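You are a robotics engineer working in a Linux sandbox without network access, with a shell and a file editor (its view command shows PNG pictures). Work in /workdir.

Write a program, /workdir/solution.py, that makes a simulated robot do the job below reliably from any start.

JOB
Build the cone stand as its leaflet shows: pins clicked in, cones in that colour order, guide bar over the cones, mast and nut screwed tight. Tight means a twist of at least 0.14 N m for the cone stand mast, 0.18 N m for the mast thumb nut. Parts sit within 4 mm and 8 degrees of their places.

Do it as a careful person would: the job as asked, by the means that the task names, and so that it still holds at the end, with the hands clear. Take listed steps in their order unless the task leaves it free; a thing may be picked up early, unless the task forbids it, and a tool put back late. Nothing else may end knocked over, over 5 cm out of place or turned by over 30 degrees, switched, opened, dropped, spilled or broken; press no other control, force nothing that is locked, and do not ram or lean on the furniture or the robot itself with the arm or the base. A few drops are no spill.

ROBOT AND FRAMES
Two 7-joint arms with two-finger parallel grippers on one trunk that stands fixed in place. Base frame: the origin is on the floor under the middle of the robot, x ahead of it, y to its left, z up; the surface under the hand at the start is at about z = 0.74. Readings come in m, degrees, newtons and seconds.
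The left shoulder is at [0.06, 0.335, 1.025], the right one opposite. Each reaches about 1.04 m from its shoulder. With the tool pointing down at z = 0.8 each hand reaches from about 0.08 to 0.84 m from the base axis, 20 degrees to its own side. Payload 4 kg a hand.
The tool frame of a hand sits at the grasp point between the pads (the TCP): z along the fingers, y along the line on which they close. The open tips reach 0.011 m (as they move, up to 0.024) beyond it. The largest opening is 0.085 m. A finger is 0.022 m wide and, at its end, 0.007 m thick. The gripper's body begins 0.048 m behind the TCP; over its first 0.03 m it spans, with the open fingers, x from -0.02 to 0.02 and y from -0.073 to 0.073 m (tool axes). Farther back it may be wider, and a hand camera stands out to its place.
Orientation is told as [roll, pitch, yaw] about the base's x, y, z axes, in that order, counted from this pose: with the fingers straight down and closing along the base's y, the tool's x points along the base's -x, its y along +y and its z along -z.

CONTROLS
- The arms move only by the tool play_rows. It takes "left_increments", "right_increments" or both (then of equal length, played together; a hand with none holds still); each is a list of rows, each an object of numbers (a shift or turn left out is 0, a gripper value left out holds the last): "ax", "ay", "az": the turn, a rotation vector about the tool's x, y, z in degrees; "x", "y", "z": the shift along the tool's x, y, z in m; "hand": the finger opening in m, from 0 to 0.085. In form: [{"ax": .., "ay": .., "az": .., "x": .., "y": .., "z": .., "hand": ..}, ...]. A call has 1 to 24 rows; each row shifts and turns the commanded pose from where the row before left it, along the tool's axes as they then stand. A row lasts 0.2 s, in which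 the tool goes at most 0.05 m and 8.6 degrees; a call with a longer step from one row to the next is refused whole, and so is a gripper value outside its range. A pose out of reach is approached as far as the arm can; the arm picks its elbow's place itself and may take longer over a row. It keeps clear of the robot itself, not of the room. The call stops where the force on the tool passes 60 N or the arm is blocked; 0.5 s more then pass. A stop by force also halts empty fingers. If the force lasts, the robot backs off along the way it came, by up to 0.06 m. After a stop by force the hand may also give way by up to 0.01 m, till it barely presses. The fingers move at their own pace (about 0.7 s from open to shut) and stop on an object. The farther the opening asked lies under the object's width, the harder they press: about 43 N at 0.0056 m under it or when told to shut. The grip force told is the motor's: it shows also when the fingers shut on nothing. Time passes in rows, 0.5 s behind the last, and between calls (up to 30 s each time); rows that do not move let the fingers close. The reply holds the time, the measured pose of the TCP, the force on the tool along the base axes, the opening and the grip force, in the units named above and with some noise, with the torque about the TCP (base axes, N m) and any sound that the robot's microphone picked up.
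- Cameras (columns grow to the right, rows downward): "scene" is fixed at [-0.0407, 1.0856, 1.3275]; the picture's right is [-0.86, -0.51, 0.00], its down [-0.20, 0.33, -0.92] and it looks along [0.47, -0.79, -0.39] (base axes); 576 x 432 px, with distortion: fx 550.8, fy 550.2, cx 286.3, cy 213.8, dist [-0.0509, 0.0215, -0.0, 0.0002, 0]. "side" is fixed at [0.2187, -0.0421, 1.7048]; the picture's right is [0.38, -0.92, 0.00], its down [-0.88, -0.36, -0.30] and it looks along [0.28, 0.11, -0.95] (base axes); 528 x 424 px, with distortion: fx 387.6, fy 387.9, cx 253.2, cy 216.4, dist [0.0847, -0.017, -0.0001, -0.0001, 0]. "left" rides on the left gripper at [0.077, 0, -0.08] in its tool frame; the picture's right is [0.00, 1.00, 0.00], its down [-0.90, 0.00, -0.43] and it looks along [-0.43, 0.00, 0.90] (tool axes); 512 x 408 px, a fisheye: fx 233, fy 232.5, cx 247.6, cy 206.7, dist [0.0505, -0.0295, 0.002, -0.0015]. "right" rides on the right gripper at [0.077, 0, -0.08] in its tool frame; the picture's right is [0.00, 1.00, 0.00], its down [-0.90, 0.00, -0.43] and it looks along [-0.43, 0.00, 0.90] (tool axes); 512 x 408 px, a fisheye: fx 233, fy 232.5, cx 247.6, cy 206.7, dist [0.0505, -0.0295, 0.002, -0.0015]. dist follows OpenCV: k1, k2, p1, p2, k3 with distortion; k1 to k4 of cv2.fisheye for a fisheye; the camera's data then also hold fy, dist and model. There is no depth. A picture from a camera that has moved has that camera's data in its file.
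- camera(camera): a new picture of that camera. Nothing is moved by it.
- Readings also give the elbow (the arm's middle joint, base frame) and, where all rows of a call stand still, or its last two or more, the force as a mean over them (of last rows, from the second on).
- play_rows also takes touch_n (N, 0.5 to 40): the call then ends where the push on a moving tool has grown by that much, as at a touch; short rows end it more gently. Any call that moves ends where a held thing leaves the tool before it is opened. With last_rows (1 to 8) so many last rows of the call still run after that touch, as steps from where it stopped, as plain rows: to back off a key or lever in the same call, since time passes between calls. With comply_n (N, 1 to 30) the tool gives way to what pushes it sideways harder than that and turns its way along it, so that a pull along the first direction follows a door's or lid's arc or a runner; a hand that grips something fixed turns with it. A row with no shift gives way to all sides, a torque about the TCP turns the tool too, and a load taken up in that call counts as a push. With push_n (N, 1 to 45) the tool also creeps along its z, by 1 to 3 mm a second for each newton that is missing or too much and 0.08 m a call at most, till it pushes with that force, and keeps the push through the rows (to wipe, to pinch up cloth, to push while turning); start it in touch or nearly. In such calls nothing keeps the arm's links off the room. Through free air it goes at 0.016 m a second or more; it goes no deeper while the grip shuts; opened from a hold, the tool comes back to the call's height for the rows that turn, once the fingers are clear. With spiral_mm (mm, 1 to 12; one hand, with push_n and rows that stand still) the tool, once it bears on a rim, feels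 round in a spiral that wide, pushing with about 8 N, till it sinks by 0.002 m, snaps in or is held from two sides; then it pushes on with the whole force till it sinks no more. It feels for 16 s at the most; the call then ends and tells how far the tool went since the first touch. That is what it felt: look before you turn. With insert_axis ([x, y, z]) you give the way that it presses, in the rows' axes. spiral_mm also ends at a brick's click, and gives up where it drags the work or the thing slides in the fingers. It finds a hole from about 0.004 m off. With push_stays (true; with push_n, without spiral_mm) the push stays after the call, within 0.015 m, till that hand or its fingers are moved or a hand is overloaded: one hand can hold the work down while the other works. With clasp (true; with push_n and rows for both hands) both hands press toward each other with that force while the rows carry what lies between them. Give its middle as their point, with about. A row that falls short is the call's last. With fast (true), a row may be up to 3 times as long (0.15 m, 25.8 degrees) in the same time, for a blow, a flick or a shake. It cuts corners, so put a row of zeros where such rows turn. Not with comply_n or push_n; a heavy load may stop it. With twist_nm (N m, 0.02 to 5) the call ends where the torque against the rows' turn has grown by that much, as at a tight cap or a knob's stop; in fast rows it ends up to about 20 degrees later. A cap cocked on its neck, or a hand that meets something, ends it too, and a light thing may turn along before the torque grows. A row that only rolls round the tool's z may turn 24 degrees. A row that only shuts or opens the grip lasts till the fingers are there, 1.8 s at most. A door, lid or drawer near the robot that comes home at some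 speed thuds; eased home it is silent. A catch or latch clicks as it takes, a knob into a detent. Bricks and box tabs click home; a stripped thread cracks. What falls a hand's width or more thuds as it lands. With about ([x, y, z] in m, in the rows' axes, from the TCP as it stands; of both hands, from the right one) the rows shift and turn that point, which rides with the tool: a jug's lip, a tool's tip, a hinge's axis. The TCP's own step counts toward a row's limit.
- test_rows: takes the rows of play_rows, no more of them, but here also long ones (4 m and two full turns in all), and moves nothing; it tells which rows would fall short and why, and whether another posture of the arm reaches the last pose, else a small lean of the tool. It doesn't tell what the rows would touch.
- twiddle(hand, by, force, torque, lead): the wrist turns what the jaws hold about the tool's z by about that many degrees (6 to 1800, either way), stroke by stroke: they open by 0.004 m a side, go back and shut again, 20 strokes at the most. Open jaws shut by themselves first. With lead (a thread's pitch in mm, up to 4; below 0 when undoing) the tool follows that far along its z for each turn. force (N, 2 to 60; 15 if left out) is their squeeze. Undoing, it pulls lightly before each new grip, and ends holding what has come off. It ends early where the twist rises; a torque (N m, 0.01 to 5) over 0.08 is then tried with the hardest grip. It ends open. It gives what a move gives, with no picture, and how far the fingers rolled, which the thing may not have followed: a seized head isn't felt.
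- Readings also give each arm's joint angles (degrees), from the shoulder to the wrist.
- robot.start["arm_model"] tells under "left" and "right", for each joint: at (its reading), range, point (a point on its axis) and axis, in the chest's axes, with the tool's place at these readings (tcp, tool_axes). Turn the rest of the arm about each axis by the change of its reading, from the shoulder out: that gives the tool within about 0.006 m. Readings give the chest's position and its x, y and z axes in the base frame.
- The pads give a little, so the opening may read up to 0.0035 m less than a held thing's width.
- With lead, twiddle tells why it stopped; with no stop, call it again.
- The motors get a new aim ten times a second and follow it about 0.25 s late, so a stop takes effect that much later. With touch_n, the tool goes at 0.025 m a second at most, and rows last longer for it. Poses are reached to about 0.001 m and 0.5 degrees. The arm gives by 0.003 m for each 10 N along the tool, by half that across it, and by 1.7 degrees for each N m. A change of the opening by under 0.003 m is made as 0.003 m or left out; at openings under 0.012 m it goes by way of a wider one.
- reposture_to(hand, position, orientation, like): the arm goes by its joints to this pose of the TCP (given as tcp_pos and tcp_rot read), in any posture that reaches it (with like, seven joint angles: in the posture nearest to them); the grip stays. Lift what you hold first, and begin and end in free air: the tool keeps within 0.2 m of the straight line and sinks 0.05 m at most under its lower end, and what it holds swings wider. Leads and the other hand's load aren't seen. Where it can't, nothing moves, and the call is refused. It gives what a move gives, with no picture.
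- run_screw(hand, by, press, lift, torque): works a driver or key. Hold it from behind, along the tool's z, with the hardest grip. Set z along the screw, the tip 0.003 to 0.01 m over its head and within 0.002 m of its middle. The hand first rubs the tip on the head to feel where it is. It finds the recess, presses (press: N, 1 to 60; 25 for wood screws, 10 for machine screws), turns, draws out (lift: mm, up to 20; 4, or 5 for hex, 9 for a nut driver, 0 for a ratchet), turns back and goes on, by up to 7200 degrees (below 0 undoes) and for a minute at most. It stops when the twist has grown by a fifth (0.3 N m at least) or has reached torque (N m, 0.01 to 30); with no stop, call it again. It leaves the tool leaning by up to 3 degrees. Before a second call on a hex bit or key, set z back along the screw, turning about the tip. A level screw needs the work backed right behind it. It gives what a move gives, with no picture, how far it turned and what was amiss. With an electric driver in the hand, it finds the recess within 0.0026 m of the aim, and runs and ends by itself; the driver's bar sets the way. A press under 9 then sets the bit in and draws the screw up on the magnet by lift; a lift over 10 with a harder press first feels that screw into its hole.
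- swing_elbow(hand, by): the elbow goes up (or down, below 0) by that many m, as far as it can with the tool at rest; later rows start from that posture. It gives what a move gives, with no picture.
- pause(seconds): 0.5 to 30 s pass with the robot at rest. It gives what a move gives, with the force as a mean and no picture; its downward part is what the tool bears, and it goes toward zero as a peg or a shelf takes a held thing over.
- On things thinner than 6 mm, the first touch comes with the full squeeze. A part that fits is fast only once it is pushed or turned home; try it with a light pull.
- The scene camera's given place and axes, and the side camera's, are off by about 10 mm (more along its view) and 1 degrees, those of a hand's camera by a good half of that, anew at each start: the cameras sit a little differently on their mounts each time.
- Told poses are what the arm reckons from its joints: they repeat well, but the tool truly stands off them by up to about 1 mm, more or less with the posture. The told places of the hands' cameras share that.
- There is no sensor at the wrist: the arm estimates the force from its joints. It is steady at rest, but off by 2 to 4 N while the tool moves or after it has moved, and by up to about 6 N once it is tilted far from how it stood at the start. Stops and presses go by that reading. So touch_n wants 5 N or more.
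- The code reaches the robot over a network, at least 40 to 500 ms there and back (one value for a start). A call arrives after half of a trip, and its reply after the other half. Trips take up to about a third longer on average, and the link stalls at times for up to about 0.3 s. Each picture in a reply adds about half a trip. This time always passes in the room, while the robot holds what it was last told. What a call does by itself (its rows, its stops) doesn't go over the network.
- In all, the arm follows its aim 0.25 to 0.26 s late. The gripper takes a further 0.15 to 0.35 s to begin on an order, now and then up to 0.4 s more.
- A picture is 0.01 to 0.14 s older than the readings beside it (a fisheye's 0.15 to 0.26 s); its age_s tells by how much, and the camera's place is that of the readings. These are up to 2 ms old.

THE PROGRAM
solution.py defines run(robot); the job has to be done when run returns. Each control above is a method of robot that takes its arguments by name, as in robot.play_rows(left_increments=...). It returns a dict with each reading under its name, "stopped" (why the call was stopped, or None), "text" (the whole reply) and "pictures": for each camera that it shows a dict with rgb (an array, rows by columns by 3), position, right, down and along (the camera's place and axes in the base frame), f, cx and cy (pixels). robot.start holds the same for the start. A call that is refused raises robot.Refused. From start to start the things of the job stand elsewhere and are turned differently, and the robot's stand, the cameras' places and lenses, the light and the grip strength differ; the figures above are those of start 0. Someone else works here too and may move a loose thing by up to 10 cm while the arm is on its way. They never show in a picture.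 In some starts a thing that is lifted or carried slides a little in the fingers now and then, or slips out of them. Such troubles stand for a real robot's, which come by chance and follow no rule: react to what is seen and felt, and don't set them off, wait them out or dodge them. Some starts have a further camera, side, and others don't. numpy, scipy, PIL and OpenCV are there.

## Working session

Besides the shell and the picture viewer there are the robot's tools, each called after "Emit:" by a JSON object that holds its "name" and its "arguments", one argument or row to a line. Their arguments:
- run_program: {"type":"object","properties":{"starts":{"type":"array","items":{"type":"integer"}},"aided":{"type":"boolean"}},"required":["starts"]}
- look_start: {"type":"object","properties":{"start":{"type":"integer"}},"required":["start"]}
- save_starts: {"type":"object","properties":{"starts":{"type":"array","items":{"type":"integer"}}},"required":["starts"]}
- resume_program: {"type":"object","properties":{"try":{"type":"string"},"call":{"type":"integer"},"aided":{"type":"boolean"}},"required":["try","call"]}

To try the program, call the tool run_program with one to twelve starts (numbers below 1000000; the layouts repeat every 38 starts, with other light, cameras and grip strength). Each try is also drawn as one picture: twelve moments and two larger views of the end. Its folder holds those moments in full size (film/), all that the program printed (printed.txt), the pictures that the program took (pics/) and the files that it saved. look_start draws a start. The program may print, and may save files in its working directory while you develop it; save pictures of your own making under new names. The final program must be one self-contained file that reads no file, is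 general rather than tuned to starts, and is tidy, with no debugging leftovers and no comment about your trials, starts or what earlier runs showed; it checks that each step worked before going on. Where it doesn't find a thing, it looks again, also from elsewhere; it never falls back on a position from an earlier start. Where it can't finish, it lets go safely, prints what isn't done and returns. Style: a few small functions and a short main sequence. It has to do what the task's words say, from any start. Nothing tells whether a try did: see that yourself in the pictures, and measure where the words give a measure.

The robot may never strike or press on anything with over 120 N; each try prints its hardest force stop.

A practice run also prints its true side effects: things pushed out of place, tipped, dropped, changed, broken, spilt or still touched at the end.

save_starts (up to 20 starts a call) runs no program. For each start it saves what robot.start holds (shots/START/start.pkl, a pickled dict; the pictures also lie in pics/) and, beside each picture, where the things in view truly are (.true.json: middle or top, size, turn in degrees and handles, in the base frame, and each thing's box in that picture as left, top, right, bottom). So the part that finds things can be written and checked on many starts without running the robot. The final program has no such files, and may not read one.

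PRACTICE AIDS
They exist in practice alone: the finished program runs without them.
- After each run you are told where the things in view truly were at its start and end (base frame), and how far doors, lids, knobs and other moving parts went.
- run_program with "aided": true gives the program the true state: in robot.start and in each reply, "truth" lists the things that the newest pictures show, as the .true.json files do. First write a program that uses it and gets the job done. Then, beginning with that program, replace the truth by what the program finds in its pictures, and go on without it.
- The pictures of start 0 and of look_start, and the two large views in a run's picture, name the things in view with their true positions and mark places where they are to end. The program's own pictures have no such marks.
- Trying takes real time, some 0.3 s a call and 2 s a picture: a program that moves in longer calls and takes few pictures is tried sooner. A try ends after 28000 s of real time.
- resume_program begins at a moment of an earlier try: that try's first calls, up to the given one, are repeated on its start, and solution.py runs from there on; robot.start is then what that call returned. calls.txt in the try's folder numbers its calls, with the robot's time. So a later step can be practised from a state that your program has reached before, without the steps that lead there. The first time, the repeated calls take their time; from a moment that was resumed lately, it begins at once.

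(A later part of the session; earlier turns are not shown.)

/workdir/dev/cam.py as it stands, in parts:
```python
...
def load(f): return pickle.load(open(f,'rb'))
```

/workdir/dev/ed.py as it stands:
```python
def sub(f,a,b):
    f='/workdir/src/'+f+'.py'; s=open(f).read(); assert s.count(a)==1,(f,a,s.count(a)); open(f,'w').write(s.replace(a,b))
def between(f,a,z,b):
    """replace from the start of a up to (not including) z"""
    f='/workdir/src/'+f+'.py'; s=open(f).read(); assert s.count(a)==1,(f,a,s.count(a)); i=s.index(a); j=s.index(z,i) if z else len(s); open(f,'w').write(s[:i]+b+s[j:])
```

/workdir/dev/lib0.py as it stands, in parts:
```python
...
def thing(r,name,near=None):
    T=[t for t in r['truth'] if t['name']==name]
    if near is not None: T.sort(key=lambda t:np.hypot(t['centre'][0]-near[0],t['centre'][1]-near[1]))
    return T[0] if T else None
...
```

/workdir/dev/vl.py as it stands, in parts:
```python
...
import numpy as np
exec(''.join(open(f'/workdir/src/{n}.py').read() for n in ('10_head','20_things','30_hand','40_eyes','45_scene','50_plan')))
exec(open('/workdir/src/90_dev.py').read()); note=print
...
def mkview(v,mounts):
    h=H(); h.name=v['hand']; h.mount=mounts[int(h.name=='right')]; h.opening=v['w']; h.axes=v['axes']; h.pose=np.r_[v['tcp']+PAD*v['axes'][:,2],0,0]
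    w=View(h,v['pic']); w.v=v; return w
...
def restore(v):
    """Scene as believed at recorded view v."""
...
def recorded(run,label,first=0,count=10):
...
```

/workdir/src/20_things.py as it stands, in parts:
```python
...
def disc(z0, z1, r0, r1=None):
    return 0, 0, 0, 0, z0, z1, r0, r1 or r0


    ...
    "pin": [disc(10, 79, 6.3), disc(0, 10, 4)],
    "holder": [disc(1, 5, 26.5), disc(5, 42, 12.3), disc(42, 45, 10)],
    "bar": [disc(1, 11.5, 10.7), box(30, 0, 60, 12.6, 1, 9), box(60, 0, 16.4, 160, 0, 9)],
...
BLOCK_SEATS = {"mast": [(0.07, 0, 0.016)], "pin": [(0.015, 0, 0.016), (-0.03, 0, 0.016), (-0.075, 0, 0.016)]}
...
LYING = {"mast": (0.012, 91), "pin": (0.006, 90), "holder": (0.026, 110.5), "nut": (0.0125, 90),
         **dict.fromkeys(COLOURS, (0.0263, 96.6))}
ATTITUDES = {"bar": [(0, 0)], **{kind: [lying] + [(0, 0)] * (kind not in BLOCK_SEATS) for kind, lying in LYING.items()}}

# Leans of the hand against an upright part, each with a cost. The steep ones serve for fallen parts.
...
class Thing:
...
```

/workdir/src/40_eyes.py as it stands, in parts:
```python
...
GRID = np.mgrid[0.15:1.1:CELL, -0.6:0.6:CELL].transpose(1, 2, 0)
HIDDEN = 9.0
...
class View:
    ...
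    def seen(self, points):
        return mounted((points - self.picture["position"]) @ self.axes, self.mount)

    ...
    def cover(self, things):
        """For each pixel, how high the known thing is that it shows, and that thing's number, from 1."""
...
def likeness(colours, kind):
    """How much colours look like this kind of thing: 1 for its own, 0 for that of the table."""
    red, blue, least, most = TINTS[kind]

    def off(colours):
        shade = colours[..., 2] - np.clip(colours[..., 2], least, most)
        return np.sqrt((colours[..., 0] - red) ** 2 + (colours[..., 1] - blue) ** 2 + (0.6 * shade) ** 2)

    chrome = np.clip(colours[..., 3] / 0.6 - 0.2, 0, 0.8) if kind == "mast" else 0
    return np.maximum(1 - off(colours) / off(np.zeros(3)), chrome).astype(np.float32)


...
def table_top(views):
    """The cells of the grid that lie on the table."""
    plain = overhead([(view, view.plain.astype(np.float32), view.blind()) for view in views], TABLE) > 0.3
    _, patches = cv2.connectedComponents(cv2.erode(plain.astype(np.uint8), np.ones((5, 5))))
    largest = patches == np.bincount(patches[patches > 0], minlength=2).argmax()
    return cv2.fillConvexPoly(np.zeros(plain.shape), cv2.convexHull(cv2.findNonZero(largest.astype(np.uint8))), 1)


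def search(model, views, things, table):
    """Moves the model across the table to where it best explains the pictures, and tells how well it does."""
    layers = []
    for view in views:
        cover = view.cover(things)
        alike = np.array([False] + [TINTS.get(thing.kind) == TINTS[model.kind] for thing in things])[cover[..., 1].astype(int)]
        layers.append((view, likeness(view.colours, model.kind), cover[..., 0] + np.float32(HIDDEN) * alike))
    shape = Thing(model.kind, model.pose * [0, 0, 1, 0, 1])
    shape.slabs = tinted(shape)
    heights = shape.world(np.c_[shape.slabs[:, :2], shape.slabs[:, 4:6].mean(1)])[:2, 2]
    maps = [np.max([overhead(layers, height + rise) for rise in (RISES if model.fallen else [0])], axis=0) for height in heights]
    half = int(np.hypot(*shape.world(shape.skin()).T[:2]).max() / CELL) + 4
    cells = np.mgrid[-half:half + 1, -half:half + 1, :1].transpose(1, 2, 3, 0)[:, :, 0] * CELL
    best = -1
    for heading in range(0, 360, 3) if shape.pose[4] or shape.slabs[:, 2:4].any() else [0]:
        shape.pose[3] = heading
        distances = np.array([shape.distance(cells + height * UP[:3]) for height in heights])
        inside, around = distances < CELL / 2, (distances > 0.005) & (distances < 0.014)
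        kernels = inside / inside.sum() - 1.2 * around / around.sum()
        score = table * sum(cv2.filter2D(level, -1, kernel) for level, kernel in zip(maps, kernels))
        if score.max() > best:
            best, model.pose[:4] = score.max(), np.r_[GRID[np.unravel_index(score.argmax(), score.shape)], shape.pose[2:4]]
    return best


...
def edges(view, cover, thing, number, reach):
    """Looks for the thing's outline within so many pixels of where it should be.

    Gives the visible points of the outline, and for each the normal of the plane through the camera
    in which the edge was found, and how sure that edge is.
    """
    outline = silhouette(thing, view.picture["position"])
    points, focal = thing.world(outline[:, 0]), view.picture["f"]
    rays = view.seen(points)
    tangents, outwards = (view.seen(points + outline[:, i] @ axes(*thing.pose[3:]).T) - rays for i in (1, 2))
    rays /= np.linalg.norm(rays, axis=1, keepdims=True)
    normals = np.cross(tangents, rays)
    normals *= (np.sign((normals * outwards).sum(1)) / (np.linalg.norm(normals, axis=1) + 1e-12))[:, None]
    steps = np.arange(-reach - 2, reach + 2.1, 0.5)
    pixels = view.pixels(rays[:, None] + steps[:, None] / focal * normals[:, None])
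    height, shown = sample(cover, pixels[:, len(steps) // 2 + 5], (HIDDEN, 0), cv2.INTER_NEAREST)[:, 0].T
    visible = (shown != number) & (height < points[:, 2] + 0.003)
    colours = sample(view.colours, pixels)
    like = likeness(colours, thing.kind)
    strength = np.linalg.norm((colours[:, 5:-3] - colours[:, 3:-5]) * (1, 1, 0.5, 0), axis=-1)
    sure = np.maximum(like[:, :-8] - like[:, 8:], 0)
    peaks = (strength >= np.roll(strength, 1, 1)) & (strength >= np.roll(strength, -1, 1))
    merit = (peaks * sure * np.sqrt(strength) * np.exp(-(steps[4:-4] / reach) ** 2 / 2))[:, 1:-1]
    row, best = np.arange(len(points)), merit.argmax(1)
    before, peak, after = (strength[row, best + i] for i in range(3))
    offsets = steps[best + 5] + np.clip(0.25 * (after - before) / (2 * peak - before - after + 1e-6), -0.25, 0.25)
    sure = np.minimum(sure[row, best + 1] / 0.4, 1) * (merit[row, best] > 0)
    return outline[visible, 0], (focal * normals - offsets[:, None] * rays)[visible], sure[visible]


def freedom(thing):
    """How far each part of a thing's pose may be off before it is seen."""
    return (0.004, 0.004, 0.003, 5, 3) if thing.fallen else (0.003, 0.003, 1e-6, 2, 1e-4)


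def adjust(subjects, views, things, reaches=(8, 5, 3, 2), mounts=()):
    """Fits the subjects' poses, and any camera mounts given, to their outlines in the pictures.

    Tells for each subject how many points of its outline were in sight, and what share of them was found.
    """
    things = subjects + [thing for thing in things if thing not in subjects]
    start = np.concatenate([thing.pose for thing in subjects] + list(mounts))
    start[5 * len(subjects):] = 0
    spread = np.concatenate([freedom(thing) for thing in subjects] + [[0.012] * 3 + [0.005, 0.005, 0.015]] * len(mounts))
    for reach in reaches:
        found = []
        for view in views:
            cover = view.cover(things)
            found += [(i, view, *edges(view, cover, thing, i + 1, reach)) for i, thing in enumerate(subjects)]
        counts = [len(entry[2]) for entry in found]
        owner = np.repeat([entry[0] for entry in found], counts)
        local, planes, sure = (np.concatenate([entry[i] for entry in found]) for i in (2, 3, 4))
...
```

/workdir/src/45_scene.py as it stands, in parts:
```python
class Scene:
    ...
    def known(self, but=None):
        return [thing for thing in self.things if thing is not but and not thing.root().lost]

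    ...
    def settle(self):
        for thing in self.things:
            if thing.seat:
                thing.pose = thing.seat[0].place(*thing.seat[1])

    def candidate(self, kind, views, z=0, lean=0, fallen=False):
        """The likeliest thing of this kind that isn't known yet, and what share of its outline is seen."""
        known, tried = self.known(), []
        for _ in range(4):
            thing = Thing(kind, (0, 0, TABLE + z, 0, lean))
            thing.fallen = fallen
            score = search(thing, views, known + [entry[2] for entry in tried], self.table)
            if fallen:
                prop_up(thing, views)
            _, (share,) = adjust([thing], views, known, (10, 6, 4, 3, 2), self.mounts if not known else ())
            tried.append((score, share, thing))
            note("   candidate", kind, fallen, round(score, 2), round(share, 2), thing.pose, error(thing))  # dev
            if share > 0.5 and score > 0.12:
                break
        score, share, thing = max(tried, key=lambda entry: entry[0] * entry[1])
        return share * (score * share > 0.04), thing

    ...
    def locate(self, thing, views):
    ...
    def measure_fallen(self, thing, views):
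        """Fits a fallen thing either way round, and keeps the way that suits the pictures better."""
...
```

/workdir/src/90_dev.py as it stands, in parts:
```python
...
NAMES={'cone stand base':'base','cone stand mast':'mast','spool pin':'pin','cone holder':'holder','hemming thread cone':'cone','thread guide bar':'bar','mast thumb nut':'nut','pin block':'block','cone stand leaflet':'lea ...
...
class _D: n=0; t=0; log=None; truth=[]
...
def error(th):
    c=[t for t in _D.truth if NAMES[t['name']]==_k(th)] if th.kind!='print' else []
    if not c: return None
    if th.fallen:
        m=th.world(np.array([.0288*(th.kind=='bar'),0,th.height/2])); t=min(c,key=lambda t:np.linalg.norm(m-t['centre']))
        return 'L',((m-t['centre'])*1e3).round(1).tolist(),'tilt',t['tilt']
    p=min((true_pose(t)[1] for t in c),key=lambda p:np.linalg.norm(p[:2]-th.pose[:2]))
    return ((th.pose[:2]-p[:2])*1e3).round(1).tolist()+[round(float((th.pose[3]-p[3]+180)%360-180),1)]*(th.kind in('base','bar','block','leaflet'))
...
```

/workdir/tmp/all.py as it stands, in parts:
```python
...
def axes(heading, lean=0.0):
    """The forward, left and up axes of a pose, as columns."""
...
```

View /workdir/tmp/a.png

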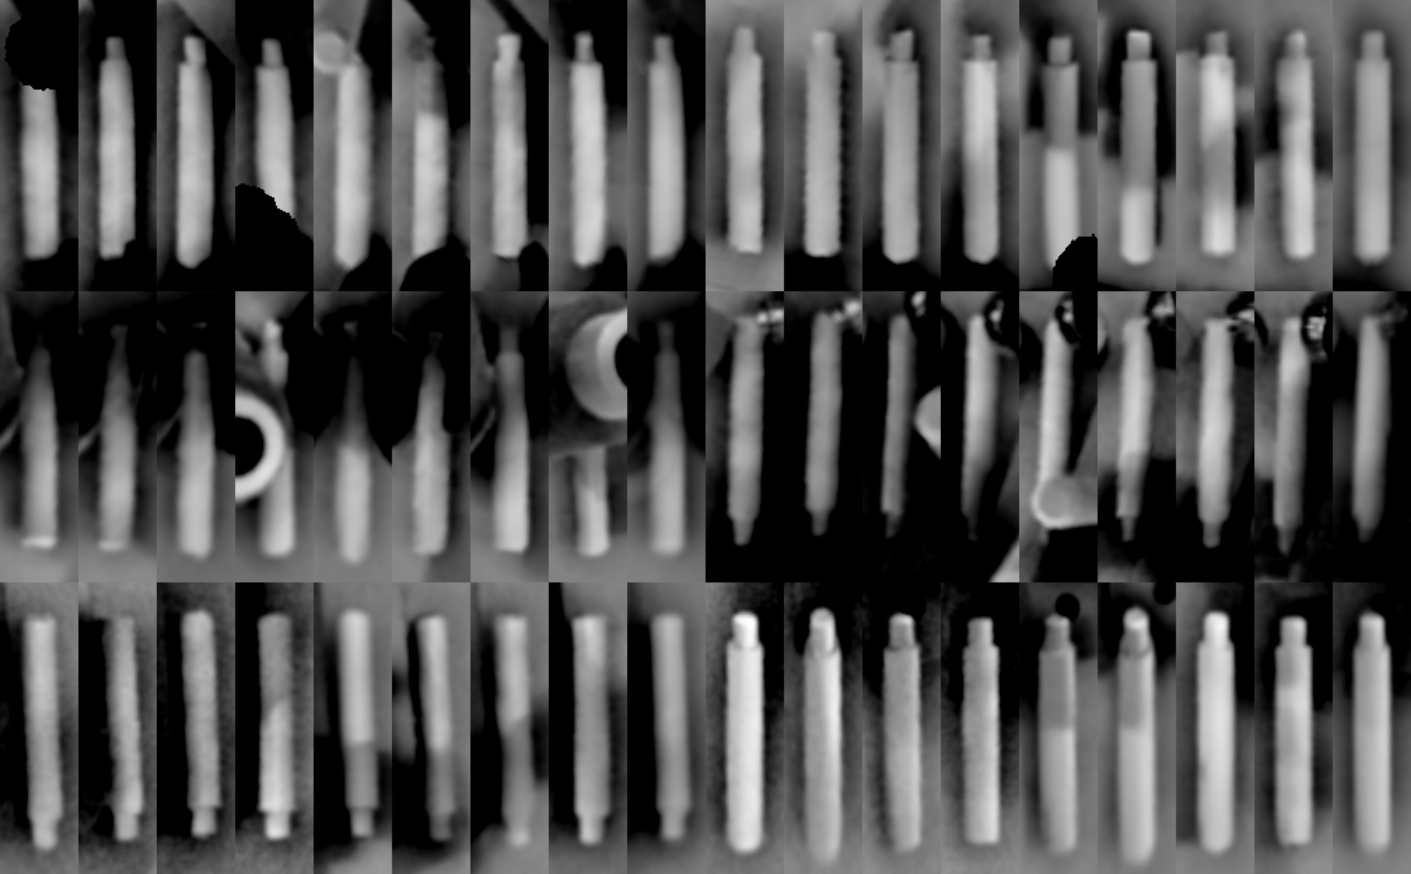

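```bash
cd /workdir/dev && python - <<'E'
from ed import *
sub('40_eyes','''    like = likeness(colours, thing.kind)
    strength''','''    like = 2 * colours[..., 2] if thing.kind == "pin" else likeness(colours, thing.kind)
    strength''')
sub('40_eyes','np.clip(colours[..., 3] / 0.6 - 0.2, 0, 0.8)','np.clip(colours[..., 3] - 0.12, 0, 0.4)')
E
cat > m4.py <<'E'
from vl import *
import vl
log=[]; vl.note=lambda *a:log.append(a)
for (run,pose,C,V),flip in zip(pickle.load(open('/workdir/tmp/pins.pkl','rb')),(0,0,0,1,1,0)):
    S=restore(V[0]); C=[mkview(v,S.mounts) for v in C]; V=[mkview(v,S.mounts) for v in V]
    for views in (C,V+C):
        th=Thing('pin',pose); th.fallen=True; S.measure_fallen(th,views); print(run,log[-1][2][::1-2*flip].round(2),round(th.pose[4],1),end='  ')
    print()
for run,first in [(f'035_start{n}',0) for n in range(82,87)]+[('034_start66',22),('033_start38',20)]:
    vs=recorded(run,'survey' if first else 'resurvey',first); S=restore(vs[0]); V=[mkview(v,S.mounts) for v in vs]; log.clear()
    vl._D.truth=[t for v in vs for t in v['truth'] if t['name'] in NAMES]; S.table=table_top(V)
    for t in S.things:
        if t.lost and t.kind in('holder','bar'): S.locate(t,V)
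    log.clear(); sh,th=S.candidate('mast',V,*LYING['mast'],True); S.things.append(th); th.lost=False; S.candidate('mast',V,*LYING['mast'],True)
    print(run,[(float(a[3].round(2)),float(a[4].round(2)),int(np.linalg.norm(a[6][1]))) for a in log],round(th.pose[4]),vl.error(th)[3])
E
python m4.py
```

```text
035_start82 [0.78 0.68] 91.5  035_start82 [0.81 0.73] 92.1  
035_start83 [0.68 0.57] 91.4  035_start83 [0.71 0.63] 92.2  
035_start84 [0.67 0.59] 92.1  035_start84 [0.67 0.62] 95.4  
035_start85 [0.64 0.62] 90.4  035_start85 [0.67 0.65] 89.5  
035_start86 [0.69 0.56] 90.2  035_start86 [0.7  0.59] 91.8  
035_start86 [0.83 0.68] 116.9  035_start86 [0.84 0.74] 116.9  
035_start82 [(0.24, 0.48, 1), (0.19, 0.23, 267), (0.19, 0.23, 267), (0.19, 0.23, 267), (0.19, 0.23, 267), (0.19, 0.23, 267), (0.19, 0.23, 267), (0.19, 0.23, 267)] 96 97
035_start83 [(0.27, 0.52, 1), (0.2, 0.27, 305), (0.18, 0.18, 286), (0.16, 0.23, 224), (0.14, 0.48, 6)] 97 97
035_start84 [(0.21, 0.26, 251), (0.18, 0.26, 218), (0.16, 0.2, 340), (0.16, 0.19, 369), (0.18, 0.26, 218), (0.16, 0.2, 340), (0.16, 0.19, 369), (0.14, 0.26, 329)] 102 91
035_start85 [(0.2, 0.43, 1), (0.19, 0.26, 245), (0.19, 0.26, 245), (0.19, 0.26, 245), (0.19, 0.26, 245), (0.19, 0.26, 245), (0.19, 0.26, 245), (0.19, 0.26, 245)] 87 88
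035_start86 [(0.22, 0.46, 2), (0.19, 0.3, 298), (0.18, 0.13, 295), (0.18, 0.13, 295), (0.19, 0.3, 298), (0.18, 0.13, 295), (0.18, 0.13, 295), (0.18, 0.13, 295)] 82 80
034_start66 [(0.22, 0.49, 1), (0.19, 0.21, 262), (0.2, 0.21, 262), (0.2, 0.21, 262), (0.19, 0.21, 262), (0.2, 0.21, 262), (0.2, 0.21, 262), (0.2, 0.21, 262)] 96 97
033_start38 [(0.2, 0.25, 196), (0.2, 0.46, 1), (0.18, 0.2, 184), (0.14, 0.17, 216), (0.2, 0.25, 196), (0.18, 0.2, 184), (0.14, 0.17, 216), (0.15, 0.24, 230)] 100 101
```

```bash
cd /workdir/dev && python - <<'E'
from ed import *
sub('40_eyes','''        layers.append((view, likeness(view.colours, model.kind), cover[..., 0] + np.float32(HIDDEN) * alike))
''','''        like = likeness(view.colours, model.kind)
        layers.append((view, 2 * like ** 3 if model.kind == "mast" else like, cover[..., 0] + np.float32(HIDDEN) * alike))
''')
sub('40_eyes','np.clip(colours[..., 3] - 0.12, 0, 0.4)','np.clip(1.3 * colours[..., 3] - 0.15, 0, 0.5)')
sub('45_scene','''        known, tried = self.known(), []
''','''        known, table, tried = self.known(), self.table, []
''')
sub('45_scene','''known + [entry[2] for entry in tried], self.table)
''','''known + [entry[2] for entry in tried], table)
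            table = table * (np.linalg.norm(GRID - thing.pose[:2], axis=-1) > 0.012)
''')
E
sed -i 's/^for (run,pose,C,V),flip in zip(pickle/for (run,pose,C,V),flip in [] and zip(pickle/' m4.py; python m4.py
```

```text
035_start82 [(0.24, 0.52, 1), (0.17, 0.16, 321), (0.17, 0.15, 262), (0.17, 0.22, 302), (0.16, 0.17, 327)] 96 97
035_start83 [(0.25, 0.56, 0), (0.21, 0.25, 588), (0.16, 0.12, 368), (0.16, 0.22, 338), (0.16, 0.14, 363)] 96 97
035_start84 [(0.29, 0.17, 388), (0.28, 0.21, 329), (0.22, 0.21, 344), (0.18, 0.11, 379), (0.32, 0.2, 347), (0.24, 0.19, 341), (0.23, 0.21, 329), (0.23, 0.2, 341)] 92 91
035_start85 [(0.28, 0.46, 1), (0.16, 0.12, 345), (0.17, 0.24, 246), (0.16, 0.25, 309), (0.16, 0.12, 345), (0.17, 0.24, 246), (0.16, 0.25, 309), (0.16, 0.15, 351)] 87 88
035_start86 [(0.24, 0.51, 1), (0.17, 0.12, 336), (0.16, 0.29, 297), (0.15, 0.26, 313), (0.15, 0.2, 335)] 81 80
034_start66 [(0.26, 0.52, 1), (0.18, 0.21, 380), (0.15, 0.22, 382), (0.14, 0.26, 262), (0.13, 0.11, 215)] 96 97
033_start38 [(0.27, 0.5, 0), (0.17, 0.21, 192), (0.16, 0.19, 177), (0.15, 0.33, 198), (0.17, 0.21, 192), (0.16, 0.19, 177), (0.15, 0.33, 198), (0.13, 0.11, 230)] 100 101
```

```bash
cd /workdir/dev && python - <<'E'
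from ed import *
sub('45_scene','return share * (score * share > 0.04), thing','return share * (share > 0.35 and score > 0.08), thing')
sub('20_things','''ATTITUDES = {"bar": [(0, 0)], **{kind: [lying] + [(0, 0)] * (kind not in BLOCK_SEATS) for kind, lying in LYING.items()}}
''','''ATTITUDES = {"bar": [(0, 0)], **{kind: [lying, (0, 0)] for kind, lying in LYING.items()}}
''')
sub('20_things','''    "holder": [disc''','''    "tip": [disc(64, 79, 6)],
    "holder": [disc''')
sub('40_eyes','if thing.kind == "pin" else likeness','if thing.kind in ("pin", "tip") else likeness')
between('40_eyes','def freedom(','def adjust','''def freedom(thing, views):
    """How far each part of a thing's pose may be off before it is seen. One picture can't tell a height."""
    return (0.004, 0.004, 0.003, 5, 3) if thing.fallen and len(views) > 1 else (0.003, 0.003, 1e-6, 2, 1e-4)


''')
sub('40_eyes','[freedom(thing) for thing in subjects]','[freedom(thing, views) for thing in subjects]')
E
cat > m5.py <<'E'
from vl import *
import vl
for run in ['033_start49','034_start38','034_start66','034_start71','034_start77','034_start78','034_start79','035_start82','035_start84']:
    vs=recorded(run,'survey'); last=load(f'/workdir/runs/{run}/v018.pkl'); S=restore(last); V=[mkview(v,S.mounts) for v in vs]; S.settle()
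    T=[t for t in S.things if t.seat]; c,s=adjust(T,V,S.known(),(3,2)); S.settle()
    # empty seats: shift along the block by 22 mm
    for t in T: t.pose[:3]+=axes(S.block.pose[3])@[-.022,0,0]
    c2,s2=adjust(T,V,S.known(),(3,2)); print(run,c,s.round(2),s2.round(2),end=' ')
    for f in sorted(glob.glob(f'/workdir/runs/{run}/v*.pkl')):
        v=load(f)
        if v['label']!='fitted pin': continue
        S=restore(v); w=mkview(v,S.mounts); pin=min((t for t in S.things if t.kind=='pin'),key=lambda t:np.linalg.norm(t.pose[:2]-v['pose'][:2]))
        tip=Thing('tip',pin.pose); c,s=adjust([tip],[w],S.known(but=pin),(12,6,3,2))
        tr=min((t for t in v['truth'] if 'spool' in t['name']),key=lambda t:np.linalg.norm(t['centre'][:2]-pin.pose[:2]))
        print('|',c,s.round(2),((tip.pose-pin.pose)[:2]*1e3).round(1),((tr['centre'][:2]-pin.pose[:2])*1e3).round(1),tr['tilt'],end='')
    print()
E
python m5.py
```

```text
033_start49 [952 797 947 956] [0.46 0.67 0.62 0.6 ] [0.08 0.09 0.08 0.1 ] | [52] [0.66] [4.7 2. ] [-1.3 -0.5] 1| [52] [0.67] [-0.8 -1. ] [-0.8 -0.9] 1| [52] [0.4] [5.1 3.5] [0.9 0.5] 2
034_start38 [917 797 982 991] [0.46 0.64 0.67 0.66] [0.1  0.15 0.11 0.11] | [52] [0.31] [0.8 4. ] [5.7 1.7] 5| [52] [0.68] [1.2 0.6] [1.3 0.1] 0| [52] [0.61] [7.8 3.2] [0.9 0.2] 0
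034_start66 [953 803 866 956] [0.45 0.72 0.72 0.74] [0.08 0.16 0.09 0.1 ] 
034_start71 [1150  862  984  978] [0.59 0.74 0.81 0.75] [0.04 0.11 0.1  0.14] | [52] [0.54] [ 1.8 -0.6] [ 1.1 -1. ] 1| [52] [0.48] [-0.5  1.1] [ 0.7 -0.2] 0| [52] [0.55] [ 2.3 -3.5] [ 1.  -2.1] 3
034_start77 [1113  973  811  792] [0.51 0.74 0.72 0.66] [0.08 0.12 0.1  0.16] | [52] [0.63] [1.5 1.2] [-3.6  0.9] 4| [52] [0.67] [-0.   0.6] [0.1 2.2] 0| [52] [0.68] [0. 0.] [0.8 1. ] 0
034_start78 [984 843 937 985] [0.4  0.63 0.63 0.6 ] [0.12 0.14 0.11 0.14] | [52] [0.55] [6.1 2.2] [0.8 1.5] 3| [52] [0.66] [0.5 1. ] [-0.3  2.2] 1| [52] [0.58] [0.3 0.1] [-0.6  0.9] 1
034_start79 [1010  958  989  940] [0.45 0.69 0.7  0.7 ] [0.1  0.1  0.1  0.13] | [52] [0.56] [0.3 2.4] [-1.3 -2.6] 4| [52] [0.52] [-0.2 -0.6] [ 0.2 -0.6] 0| [52] [0.51] [2.7 4.6] [-0.4  0.9] 1
035_start82 [1009  838  900  955] [0.43 0.68 0.72 0.74] [0.1  0.1  0.08 0.12] 
035_start84 [1037  958  986  988] [0.43 0.61 0.62 0.59] [0.1  0.13 0.11 0.17] 
```

```bash
cd /workdir; ls; cat build.sh; wc -l src/*; cat src/10_head.py src/20_things.py src/30_hand.py
```

```text
build.sh
dev
old
pics
runs
shots
solution.py
src
start0
tmp
truth.py
cd /workdir; cat src/10_head.py src/20_things.py src/30_hand.py src/40_eyes.py src/45_scene.py src/50_plan.py src/60_job.py > tmp/all.py
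if [ "$1" = final ]; then grep -v '# dev$' tmp/all.py | sed -E 's/, label=None//; s/(scene\.look\(hand), "[a-z ]*"( \+ thing\.kind)?\)/\1)/' > solution.py; else cat tmp/all.py src/90_dev.py $1 > solution.py; fi
   36 src/10_head.py
  119 src/20_things.py
  159 src/30_hand.py
  260 src/40_eyes.py
   70 src/40_truth.py
  138 src/45_scene.py
  173 src/50_plan.py
  366 src/60_job.py
   36 src/90_dev.py
 1357 total
"""Builds the cone stand: mast, pins, holders, cones, guide bar and nut, in the leaflet's order.

Lengths are in metres and angles in degrees. A pose is (x, y, z, heading, lean). That of a thing is
taken at its foot, and it stands upright at lean 0. That of a hand is taken between the pad ends; its
camera is on the side of the heading, and the fingers lean that way. The jaws close along a level line.
"""
from collections import namedtuple
from itertools import permutations

import cv2
import numpy as np
from scipy.sparse.csgraph import dijkstra
from scipy.spatial.transform import Rotation

TABLE = 0.74
UP = np.array([0, 0, 1.0, 0, 0])


class Setback(Exception):
    """A step went wrong and may be tried again after a new look."""


def axes(heading, lean=0.0):
    """The forward, left and up axes of a pose, as columns."""
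    heading, lean = np.broadcast_arrays(np.radians(heading), np.radians(lean))
    out = np.stack([np.cos(heading), np.sin(heading), 0 * heading], -1)
    cos, sin = np.cos(lean)[..., None], np.sin(lean)[..., None]
    forward, up = out * cos + UP[:3] * sin, UP[:3] * cos - out * sin
    return np.stack([forward, np.cross(up, forward), up], -1)


def spaced(start, end, step):
    count = np.ceil(np.linalg.norm(np.subtract(end, start)) / step)
    return np.linspace(start, end, int(count) + 1)


# ---------------------------------------------------------------- the kit

def disc(z0, z1, r0, r1=None):
    return 0, 0, 0, 0, z0, z1, r0, r1 or r0


def box(x, y, length, width, z0, z1, corner=1):
    return x, y, length / 2 - corner, width / 2 - corner, z0, z1, corner, corner


COLOURS = ["orange", "teal", "pink"]
SHAPES = {kind: np.array(slabs) / 1000 for kind, slabs in {
    "table": [box(0, 0, 4000, 4000, -100, 0)],
    "base": [box(0, 0, 206, 114.5, 4.5, 16, corner=12.5)],
    "block": [box(0, 0, 190, 44, 2, 25, corner=5)],
    "mast": [disc(12, 38, 12), disc(38, 195, 5), disc(195, 200, 9), disc(200, 226, 3)],
    "pin": [disc(10, 79, 6.3), disc(0, 10, 4)],
    "tip": [disc(64, 79, 6)],
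    "holder": [disc(1, 5, 26.5), disc(5, 42, 12.3), disc(42, 45, 10)],
    "bar": [disc(1, 11.5, 10.7), box(30, 0, 60, 12.6, 1, 9), box(60, 0, 16.4, 160, 0, 9)],
    "nut": [disc(4, 15, 11.6)],
    "leaflet": [box(96 + 11 * step, 220, 196 - 22 * step, 880, 38 * step, 38 * step + 38) for step in range(7)],
    # The leaflet's two dark red pictures, up its slope and to the left.
    "print": [box(222, 150, 24, 86, 0, 1), box(63, -102, 38, 123, 0, 1, corner=6), box(34, -102, 40, 123, 0, 1, corner=6)],
    **dict.fromkeys(COLOURS, [disc(4.5, 82.5, 25.4, 16.6), disc(0, 4.5, 26.5), disc(82.5, 98, 13, 11)])}.items()}
MAST_HOLE = (0, 0.0385)
PIN_HOLES = [(-0.07, -0.0215), (0, -0.0215), (0.07, -0.0215)]
BLOCK_SEATS = {"mast": [(0.07, 0, 0.016)], "pin": [(0.015, 0, 0.016), (-0.03, 0, 0.016), (-0.075, 0, 0.016)]}
LEAFLET_LEAN = 60.3
DRAWN_CONES = [(0.043, 0.121, 0), (0.042, 0.101, 0), (0.038, 0.083, 0)]  # on the leaflet, in the order of PIN_HOLES

# The height of the foot and the lean of a part that lies on its side.
LYING = {"mast": (0.012, 91), "pin": (0.006, 90), "holder": (0.026, 110.5), "nut": (0.0125, 90),
         **dict.fromkeys(COLOURS, (0.0263, 96.6))}
ATTITUDES = {"bar": [(0, 0)], **{kind: [lying, (0, 0)] for kind, lying in LYING.items()}}

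# Leans of the hand against an upright part, each with a cost. The steep ones serve for fallen parts.
LEANS = {0: 0, 15: 0.5, 25: 1.3, 35: 2.5, 45: 4, 55: 6, 65: 9}
STEEP_LEANS = {55: 0, 90: 0, -90: 0, -40: 0.5, 65: 0.5, 45: 0.5, 115: 1, -65: 1, -25: 1}

# A part's width between the pads, the heights for their lowest edge, best first, and the leans.
# Studs are taken low, so that they don't pivot in the fingers while they feel for their holes.
GRIPS = {
    "mast": (0.010, (0.041, 0.048, 0.056), {-40: 0, 55: 4}),
    "pin": (0.012, (0.032, 0.046, 0.060), LEANS),
    "holder": (0.025, (0.024,), LEANS),
    "nut": (0.025, (0.0015,), LEANS),
    "bar": (0.021, (0.001,), LEANS),
    **dict.fromkeys(COLOURS, (0.022, (0.088,), LEANS))}
COLLAR = (0.018, 0.186)


def outline_distance(slab, local, z):
    """Level distance from points in a thing's own frame to a slab's outline at height z; inside is below 0."""
    x, y, half_length, half_width, z0, z1, r0, r1 = slab
    dx, dy = abs(local[..., 0] - x) - half_length, abs(local[..., 1] - y) - half_width
    radius = r0 + (r1 - r0) * np.clip((z - z0) / max(z1 - z0, 1e-9), 0, 1)
    return np.hypot(np.maximum(dx, 0), np.maximum(dy, 0)) + np.minimum(np.maximum(dx, dy), 0) - radius


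def rim(slab, step, least):
    """Points round the core of a slab, at height 0, and the outward direction at each."""
    x, y, half_length, half_width, _, _, radius, _ = slab
    corners = np.repeat([(1, -1), (1, 1), (-1, 1), (-1, -1), (1, -1)], 2, axis=0)[1:] * (half_length, half_width)
    knots = np.c_[corners, np.arange(9) // 2 * np.pi / 2 * radius]
    arcs = np.r_[0, np.cumsum(np.linalg.norm(np.diff(knots, axis=0), axis=1))]
    along = np.linspace(0, arcs[-1], max(int(arcs[-1] / step), least), endpoint=False)
    dx, dy, turn = (np.interp(along, arcs, column) for column in knots.T)
    return np.c_[x + dx, y + dy, 0 * dx], axes(np.degrees(turn / radius))[..., 0]


def rings(slab, step, rise, least):
    """Closed lines of points round a slab, from its foot to its top."""
    core, ways = rim(slab, step, least)
    z, radius = np.linspace(slab[[4, 6]], slab[[5, 7]], int((slab[5] - slab[4]) / rise) + 2).T[..., None, None]
    return core + radius * ways + z * UP[:3]


class Thing:
    def __init__(self, kind, pose=None, seat=None):
        self.kind, self.slabs, self.height = kind, SHAPES[kind], SHAPES[kind][:, 5].max()
        self.pose = np.array(np.zeros(5) if pose is None else pose, float)
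        self.seat = seat  # the thing that it sits in, and its place there
        self.home = None  # where it was first found
        self.lost, self.held, self.fallen, self.turned = pose is None and not seat, False, False, 0

    def root(self):
        return self.seat[0] if self.seat else self

    def place(self, x, y, z=0.0, turn=0.0):
        """The pose of something that stands at (x, y, z) of this thing's frame."""
        return self.pose + np.r_[axes(*self.pose[3:]) @ [x, y, z], turn, 0]

    def local(self, points):
        return (points - self.pose[:3]) @ axes(*self.pose[3:])

    def distance(self, points):
        local = self.local(points)
        z = local[..., 2]
        return np.min([np.hypot(np.maximum(outline_distance(slab, local, z), 0), z - np.clip(z, slab[4], slab[5]))
                       for slab in self.slabs], axis=0)

    def world(self, local):
        return self.pose[:3] + local @ axes(*self.pose[3:]).T

    def skin(self):
        """Points all over its sides, in its own frame."""
        return np.concatenate([np.concatenate(rings(slab, 0.02, 0.015, 8)) for slab in self.slabs])

    def lying(self):
        return abs(self.pose[4]) > 45

    def top(self):
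        return self.pose[2] + (self.slabs[:, 6].max() if self.lying() else self.height)


TABLE_TOP = Thing("table", UP * TABLE)


# ---------------------------------------------------------------- the hands

PAD = 0.012  # from the TCP to the middle of the pad ends
UPPER_ARM, FOREARM, HAND_LENGTH = 0.4208, 0.3143, 0.3095 + PAD
PAD_BALLS = 20

# How a hand holds a part: where the pad ends are from its foot (forward, left, up), the hand's lean
# while the part is upright, the part's width, and the hand's heading less the part's, if that matters.
Hold = namedtuple("Hold", "offset lean width turn")


def tool_axes(poses):
    return axes(poses[..., 3], poses[..., 4]) * [1, -1, -1]


def hand_balls(opening):
    """Balls (x, y, z, radius) in the tool's axes that fill the hand; the pads come first."""
    gap = 500 * opening
    rods = [((x, side * (gap + 5), 6), (x, side * (gap + 5), -22), 5) for side in (-1, 1) for x in (-6, 6)]
    links = [(gap + 14, -34), (gap + 26, -40), (53 + gap / 4, -76), (32, -100), (14, -80), (gap + 14, -34)]
    rods += [((x, side * a[0], a[1]), (x, side * b[0], b[1]), 10)
             for side in (-1, 1) for x in (-9, 9) for a, b in zip(links, links[1:])]
    rods += [((0, -22, z), (0, 22, z), 19) for z in (-80, -100)]
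    rods += [((0, 0, -130), (0, 0, -160), 41), ((0, 0, -190), (0, 0, -330), 47)]
    rods += [((-52, -8, z), (-52, 8, z), 17) for z in (-124, -146)]
    rods += [((77, 0, -113), (84, 0, -116), 19), ((70, 0, -122), (40, 0, -134), 14)]
    rods += [((x, -36, -171), (x, 36, -171), 17) for x in (50, 68)]
    return np.array([[*point, radius] for a, b, radius in rods for point in spaced(a, b, 1.4 * radius)]) / 1000


def row(shift=(0, 0, 0), turn=(0, 0, 0)):
    return dict(zip(("x", "y", "z", "ax", "ay", "az"), np.round([*shift, *turn], 6).tolist()))


class Hand:
    def __init__(self, robot, name):
        self.robot, self.name = robot, name
        self.side = 1 if name == "left" else -1
        self.shoulder = np.array([0.06, 0.335 * self.side, 1.025])
        self.rest = np.array([0.43, 0.53 * self.side, 1.09, 0, 0])
        self.held, self.hold, self.mount = None, None, np.zeros(6)
        self.hover = 1.08  # the height at which its last way through free air ended
        self.read(robot.start)

    def read(self, reply):
        self.reply = reply
        self.axes = Rotation.from_euler("xyz", reply[self.name + "_tcp_rot"], degrees=True).as_matrix() * [-1, 1, -1]
        self.tcp = np.array(reply[self.name + "_tcp_pos"])
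        self.force = np.array(reply[self.name + "_contact_force"])
        self.opening = reply[self.name + "_grip_width"]
        self.joints = reply[self.name + "_joint angles"]
        heading = np.degrees(np.arctan2(self.axes[0, 1], -self.axes[1, 1]))
        wound = self.bearing(self.tcp) - self.side * self.joints[6]
        lean = np.degrees(np.arctan2(self.axes[2, 0], -self.axes[2, 2]))
        self.pose = np.r_[self.tcp + PAD * self.axes[:, 2], heading + 360 * round((wound - heading) / 360), lean]
        if self.held:
            turn, tilt = self.hold.turn or 0, lean - self.hold.lean
            foot = self.pose[:3] - axes(heading, tilt) @ self.hold.offset
            self.held.pose = np.r_[foot, heading - turn, tilt * np.cos(np.radians(turn))]

    def take(self, thing, hold):
        """Notes how the thing, where it is now, lies in the shut fingers."""
        tilt = thing.pose[4] * np.cos(np.radians(thing.pose[3] - self.pose[3]))
        offset = (self.pose[:3] - thing.pose[:3]) @ axes(self.pose[3], tilt) * [1, 0, 1]
        self.held, self.hold = thing, hold._replace(offset=offset, lean=self.pose[4] - tilt)
        thing.seat, thing.held = None, True
        self.read(self.reply)

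    def bearing(self, points):
        return np.degrees(np.arctan2(points[..., 1] - self.shoulder[1], points[..., 0] - self.shoulder[0]))

    def strain(self, poses):
        """How near the arm, elbow up, comes to the end of its reach or of a joint, or to standing upright; 1 is the end."""
        tool = tool_axes(poses)
        wrist = poses[..., :3] - HAND_LENGTH * tool[..., 2]
        length = np.linalg.norm(wrist - self.shoulder, axis=-1)
        slope = np.degrees(np.arcsin((wrist[..., 2] - self.shoulder[2]) / length))
        upper, fore = (np.degrees(np.arccos(np.clip((length ** 2 + a ** 2 - b ** 2) / (2 * length * a), -1, 1)))
                       for a, b in ((UPPER_ARM, FOREARM), (FOREARM, UPPER_ARM)))
        seen = np.swapaxes(axes(self.bearing(wrist), slope - fore), -1, -2) @ tool
        swivel, bend, roll = np.degrees([np.arctan2(seen[..., 1, 2], -seen[..., 2, 2]),
                                         np.arccos(np.clip(seen[..., 0, 2], -1, 1)),
                                         np.arctan2(seen[..., 0, 1], seen[..., 0, 0])])
        roll = roll + 360 * np.round((poses[..., 3] - self.bearing(wrist) - roll) / 360)
        return np.max([abs(length - 0.498) / 0.218, (slope + upper - 30) / 52,
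                       abs(swivel) / 130, abs(bend - 64) / 48, abs(roll) / 166], axis=0)

    def play(self, rows, **options):
        """Plays the rows and tells why they were stopped, if so."""
        for first in range(0, len(rows), 24):
            self.read(self.robot.play_rows(**{self.name + "_increments": rows[first:first + 24]}, **options))
            stopped = self.reply["stopped"]
            if self.held and (self.opening < self.hold.width / 2 or "left the tool" in (stopped or "")):
                thing = self.let_go()
                thing.lost = True
                raise Setback(f"the {thing.kind} slipped out of the fingers")
            if stopped:
                return stopped
        return None

    def move(self, *poses, step=0.04, **options):
        rows, last, tcp, tool = [], self.pose, self.tcp, self.axes
        for pose in poses:
            count = int(max(np.linalg.norm(pose[:3] - last[:3]) / step, np.linalg.norm(pose[3:] - last[3:]) / 7.8)) + 1
            for between in np.linspace(last, pose, count + 1)[1:]:
                new_tool = tool_axes(between)
                new_tcp = between[:3] - PAD * new_tool[:, 2]
                rows.append(row((new_tcp - tcp) @ tool, Rotation.from_matrix(tool.T @ new_tool).as_rotvec(degrees=True)))
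                tcp, tool = new_tcp, new_tool
            last = pose
        return self.play(rows, **options)

    def go(self, *poses, within=0.003):
        """Moves through free air and makes sure that the hand arrives."""
        for _ in range(3):
            stopped = self.move(*poses)
            off, turned = np.linalg.norm(self.pose[:3] - poses[-1][:3]), abs(self.pose[3:] - poses[-1][3:]).max()
            if stopped or off > 0.015 or turned > 5:
                note("HELD UP", stopped, self.pose, poses[-1], self.joints, [l for l in self.reply['text'].splitlines() if 'reach' in l])  # dev
                raise Setback(f"the {self.name} hand was held up on its way")
            if off < within and turned < 1000 * within:
                return
            poses = poses[-1:]

    def shift(self, *shifts, **options):
        return self.play([row(np.array(shift) @ self.axes) for shift in shifts], **options)

    def lower(self, pose, touch=7):
        """Goes down to the pose till it touches something, and tells how far above it the hand is."""
        stopped = self.move(pose, step=0.005, touch_n=touch)
        left = self.pose[2] - pose[2]
        if left > 0.0015 and not stopped:
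            self.shift(UP[:3] * left)
        return left

    def let_go(self):
        thing, self.held = self.held, None
        thing.held = False
        return thing

    def grip(self, opening):
        self.play([{"hand": float(opening)}])

    def twisted(self):
        """Whether the shoulder or the wrist has flipped, or the elbow has swung far out of the arm's upright plane."""
        plane = axes(self.bearing(self.pose[:3] - HAND_LENGTH * self.axes[:, 2]))
        aside = (self.reply[self.name + "_elbow"] - self.shoulder) @ plane[:, 1]
        return min(self.joints[1], self.joints[5]) < 0 or abs(aside) > 0.12

    def untwist(self):
        """At the resting pose, brings the arm into its plain posture."""
        aside = -self.side * float(self.bearing(self.rest))
        try:
            self.read(self.robot.reposture_to(hand=self.name, position=(self.rest + PAD * UP)[:3].tolist(),
                                              orientation=[0, 0, 180], like=[aside, 15, 0, 80, 0, 85, -aside]))
        except self.robot.Refused:
            self.read(self.robot.swing_elbow(hand=self.name, by=0.3))
```

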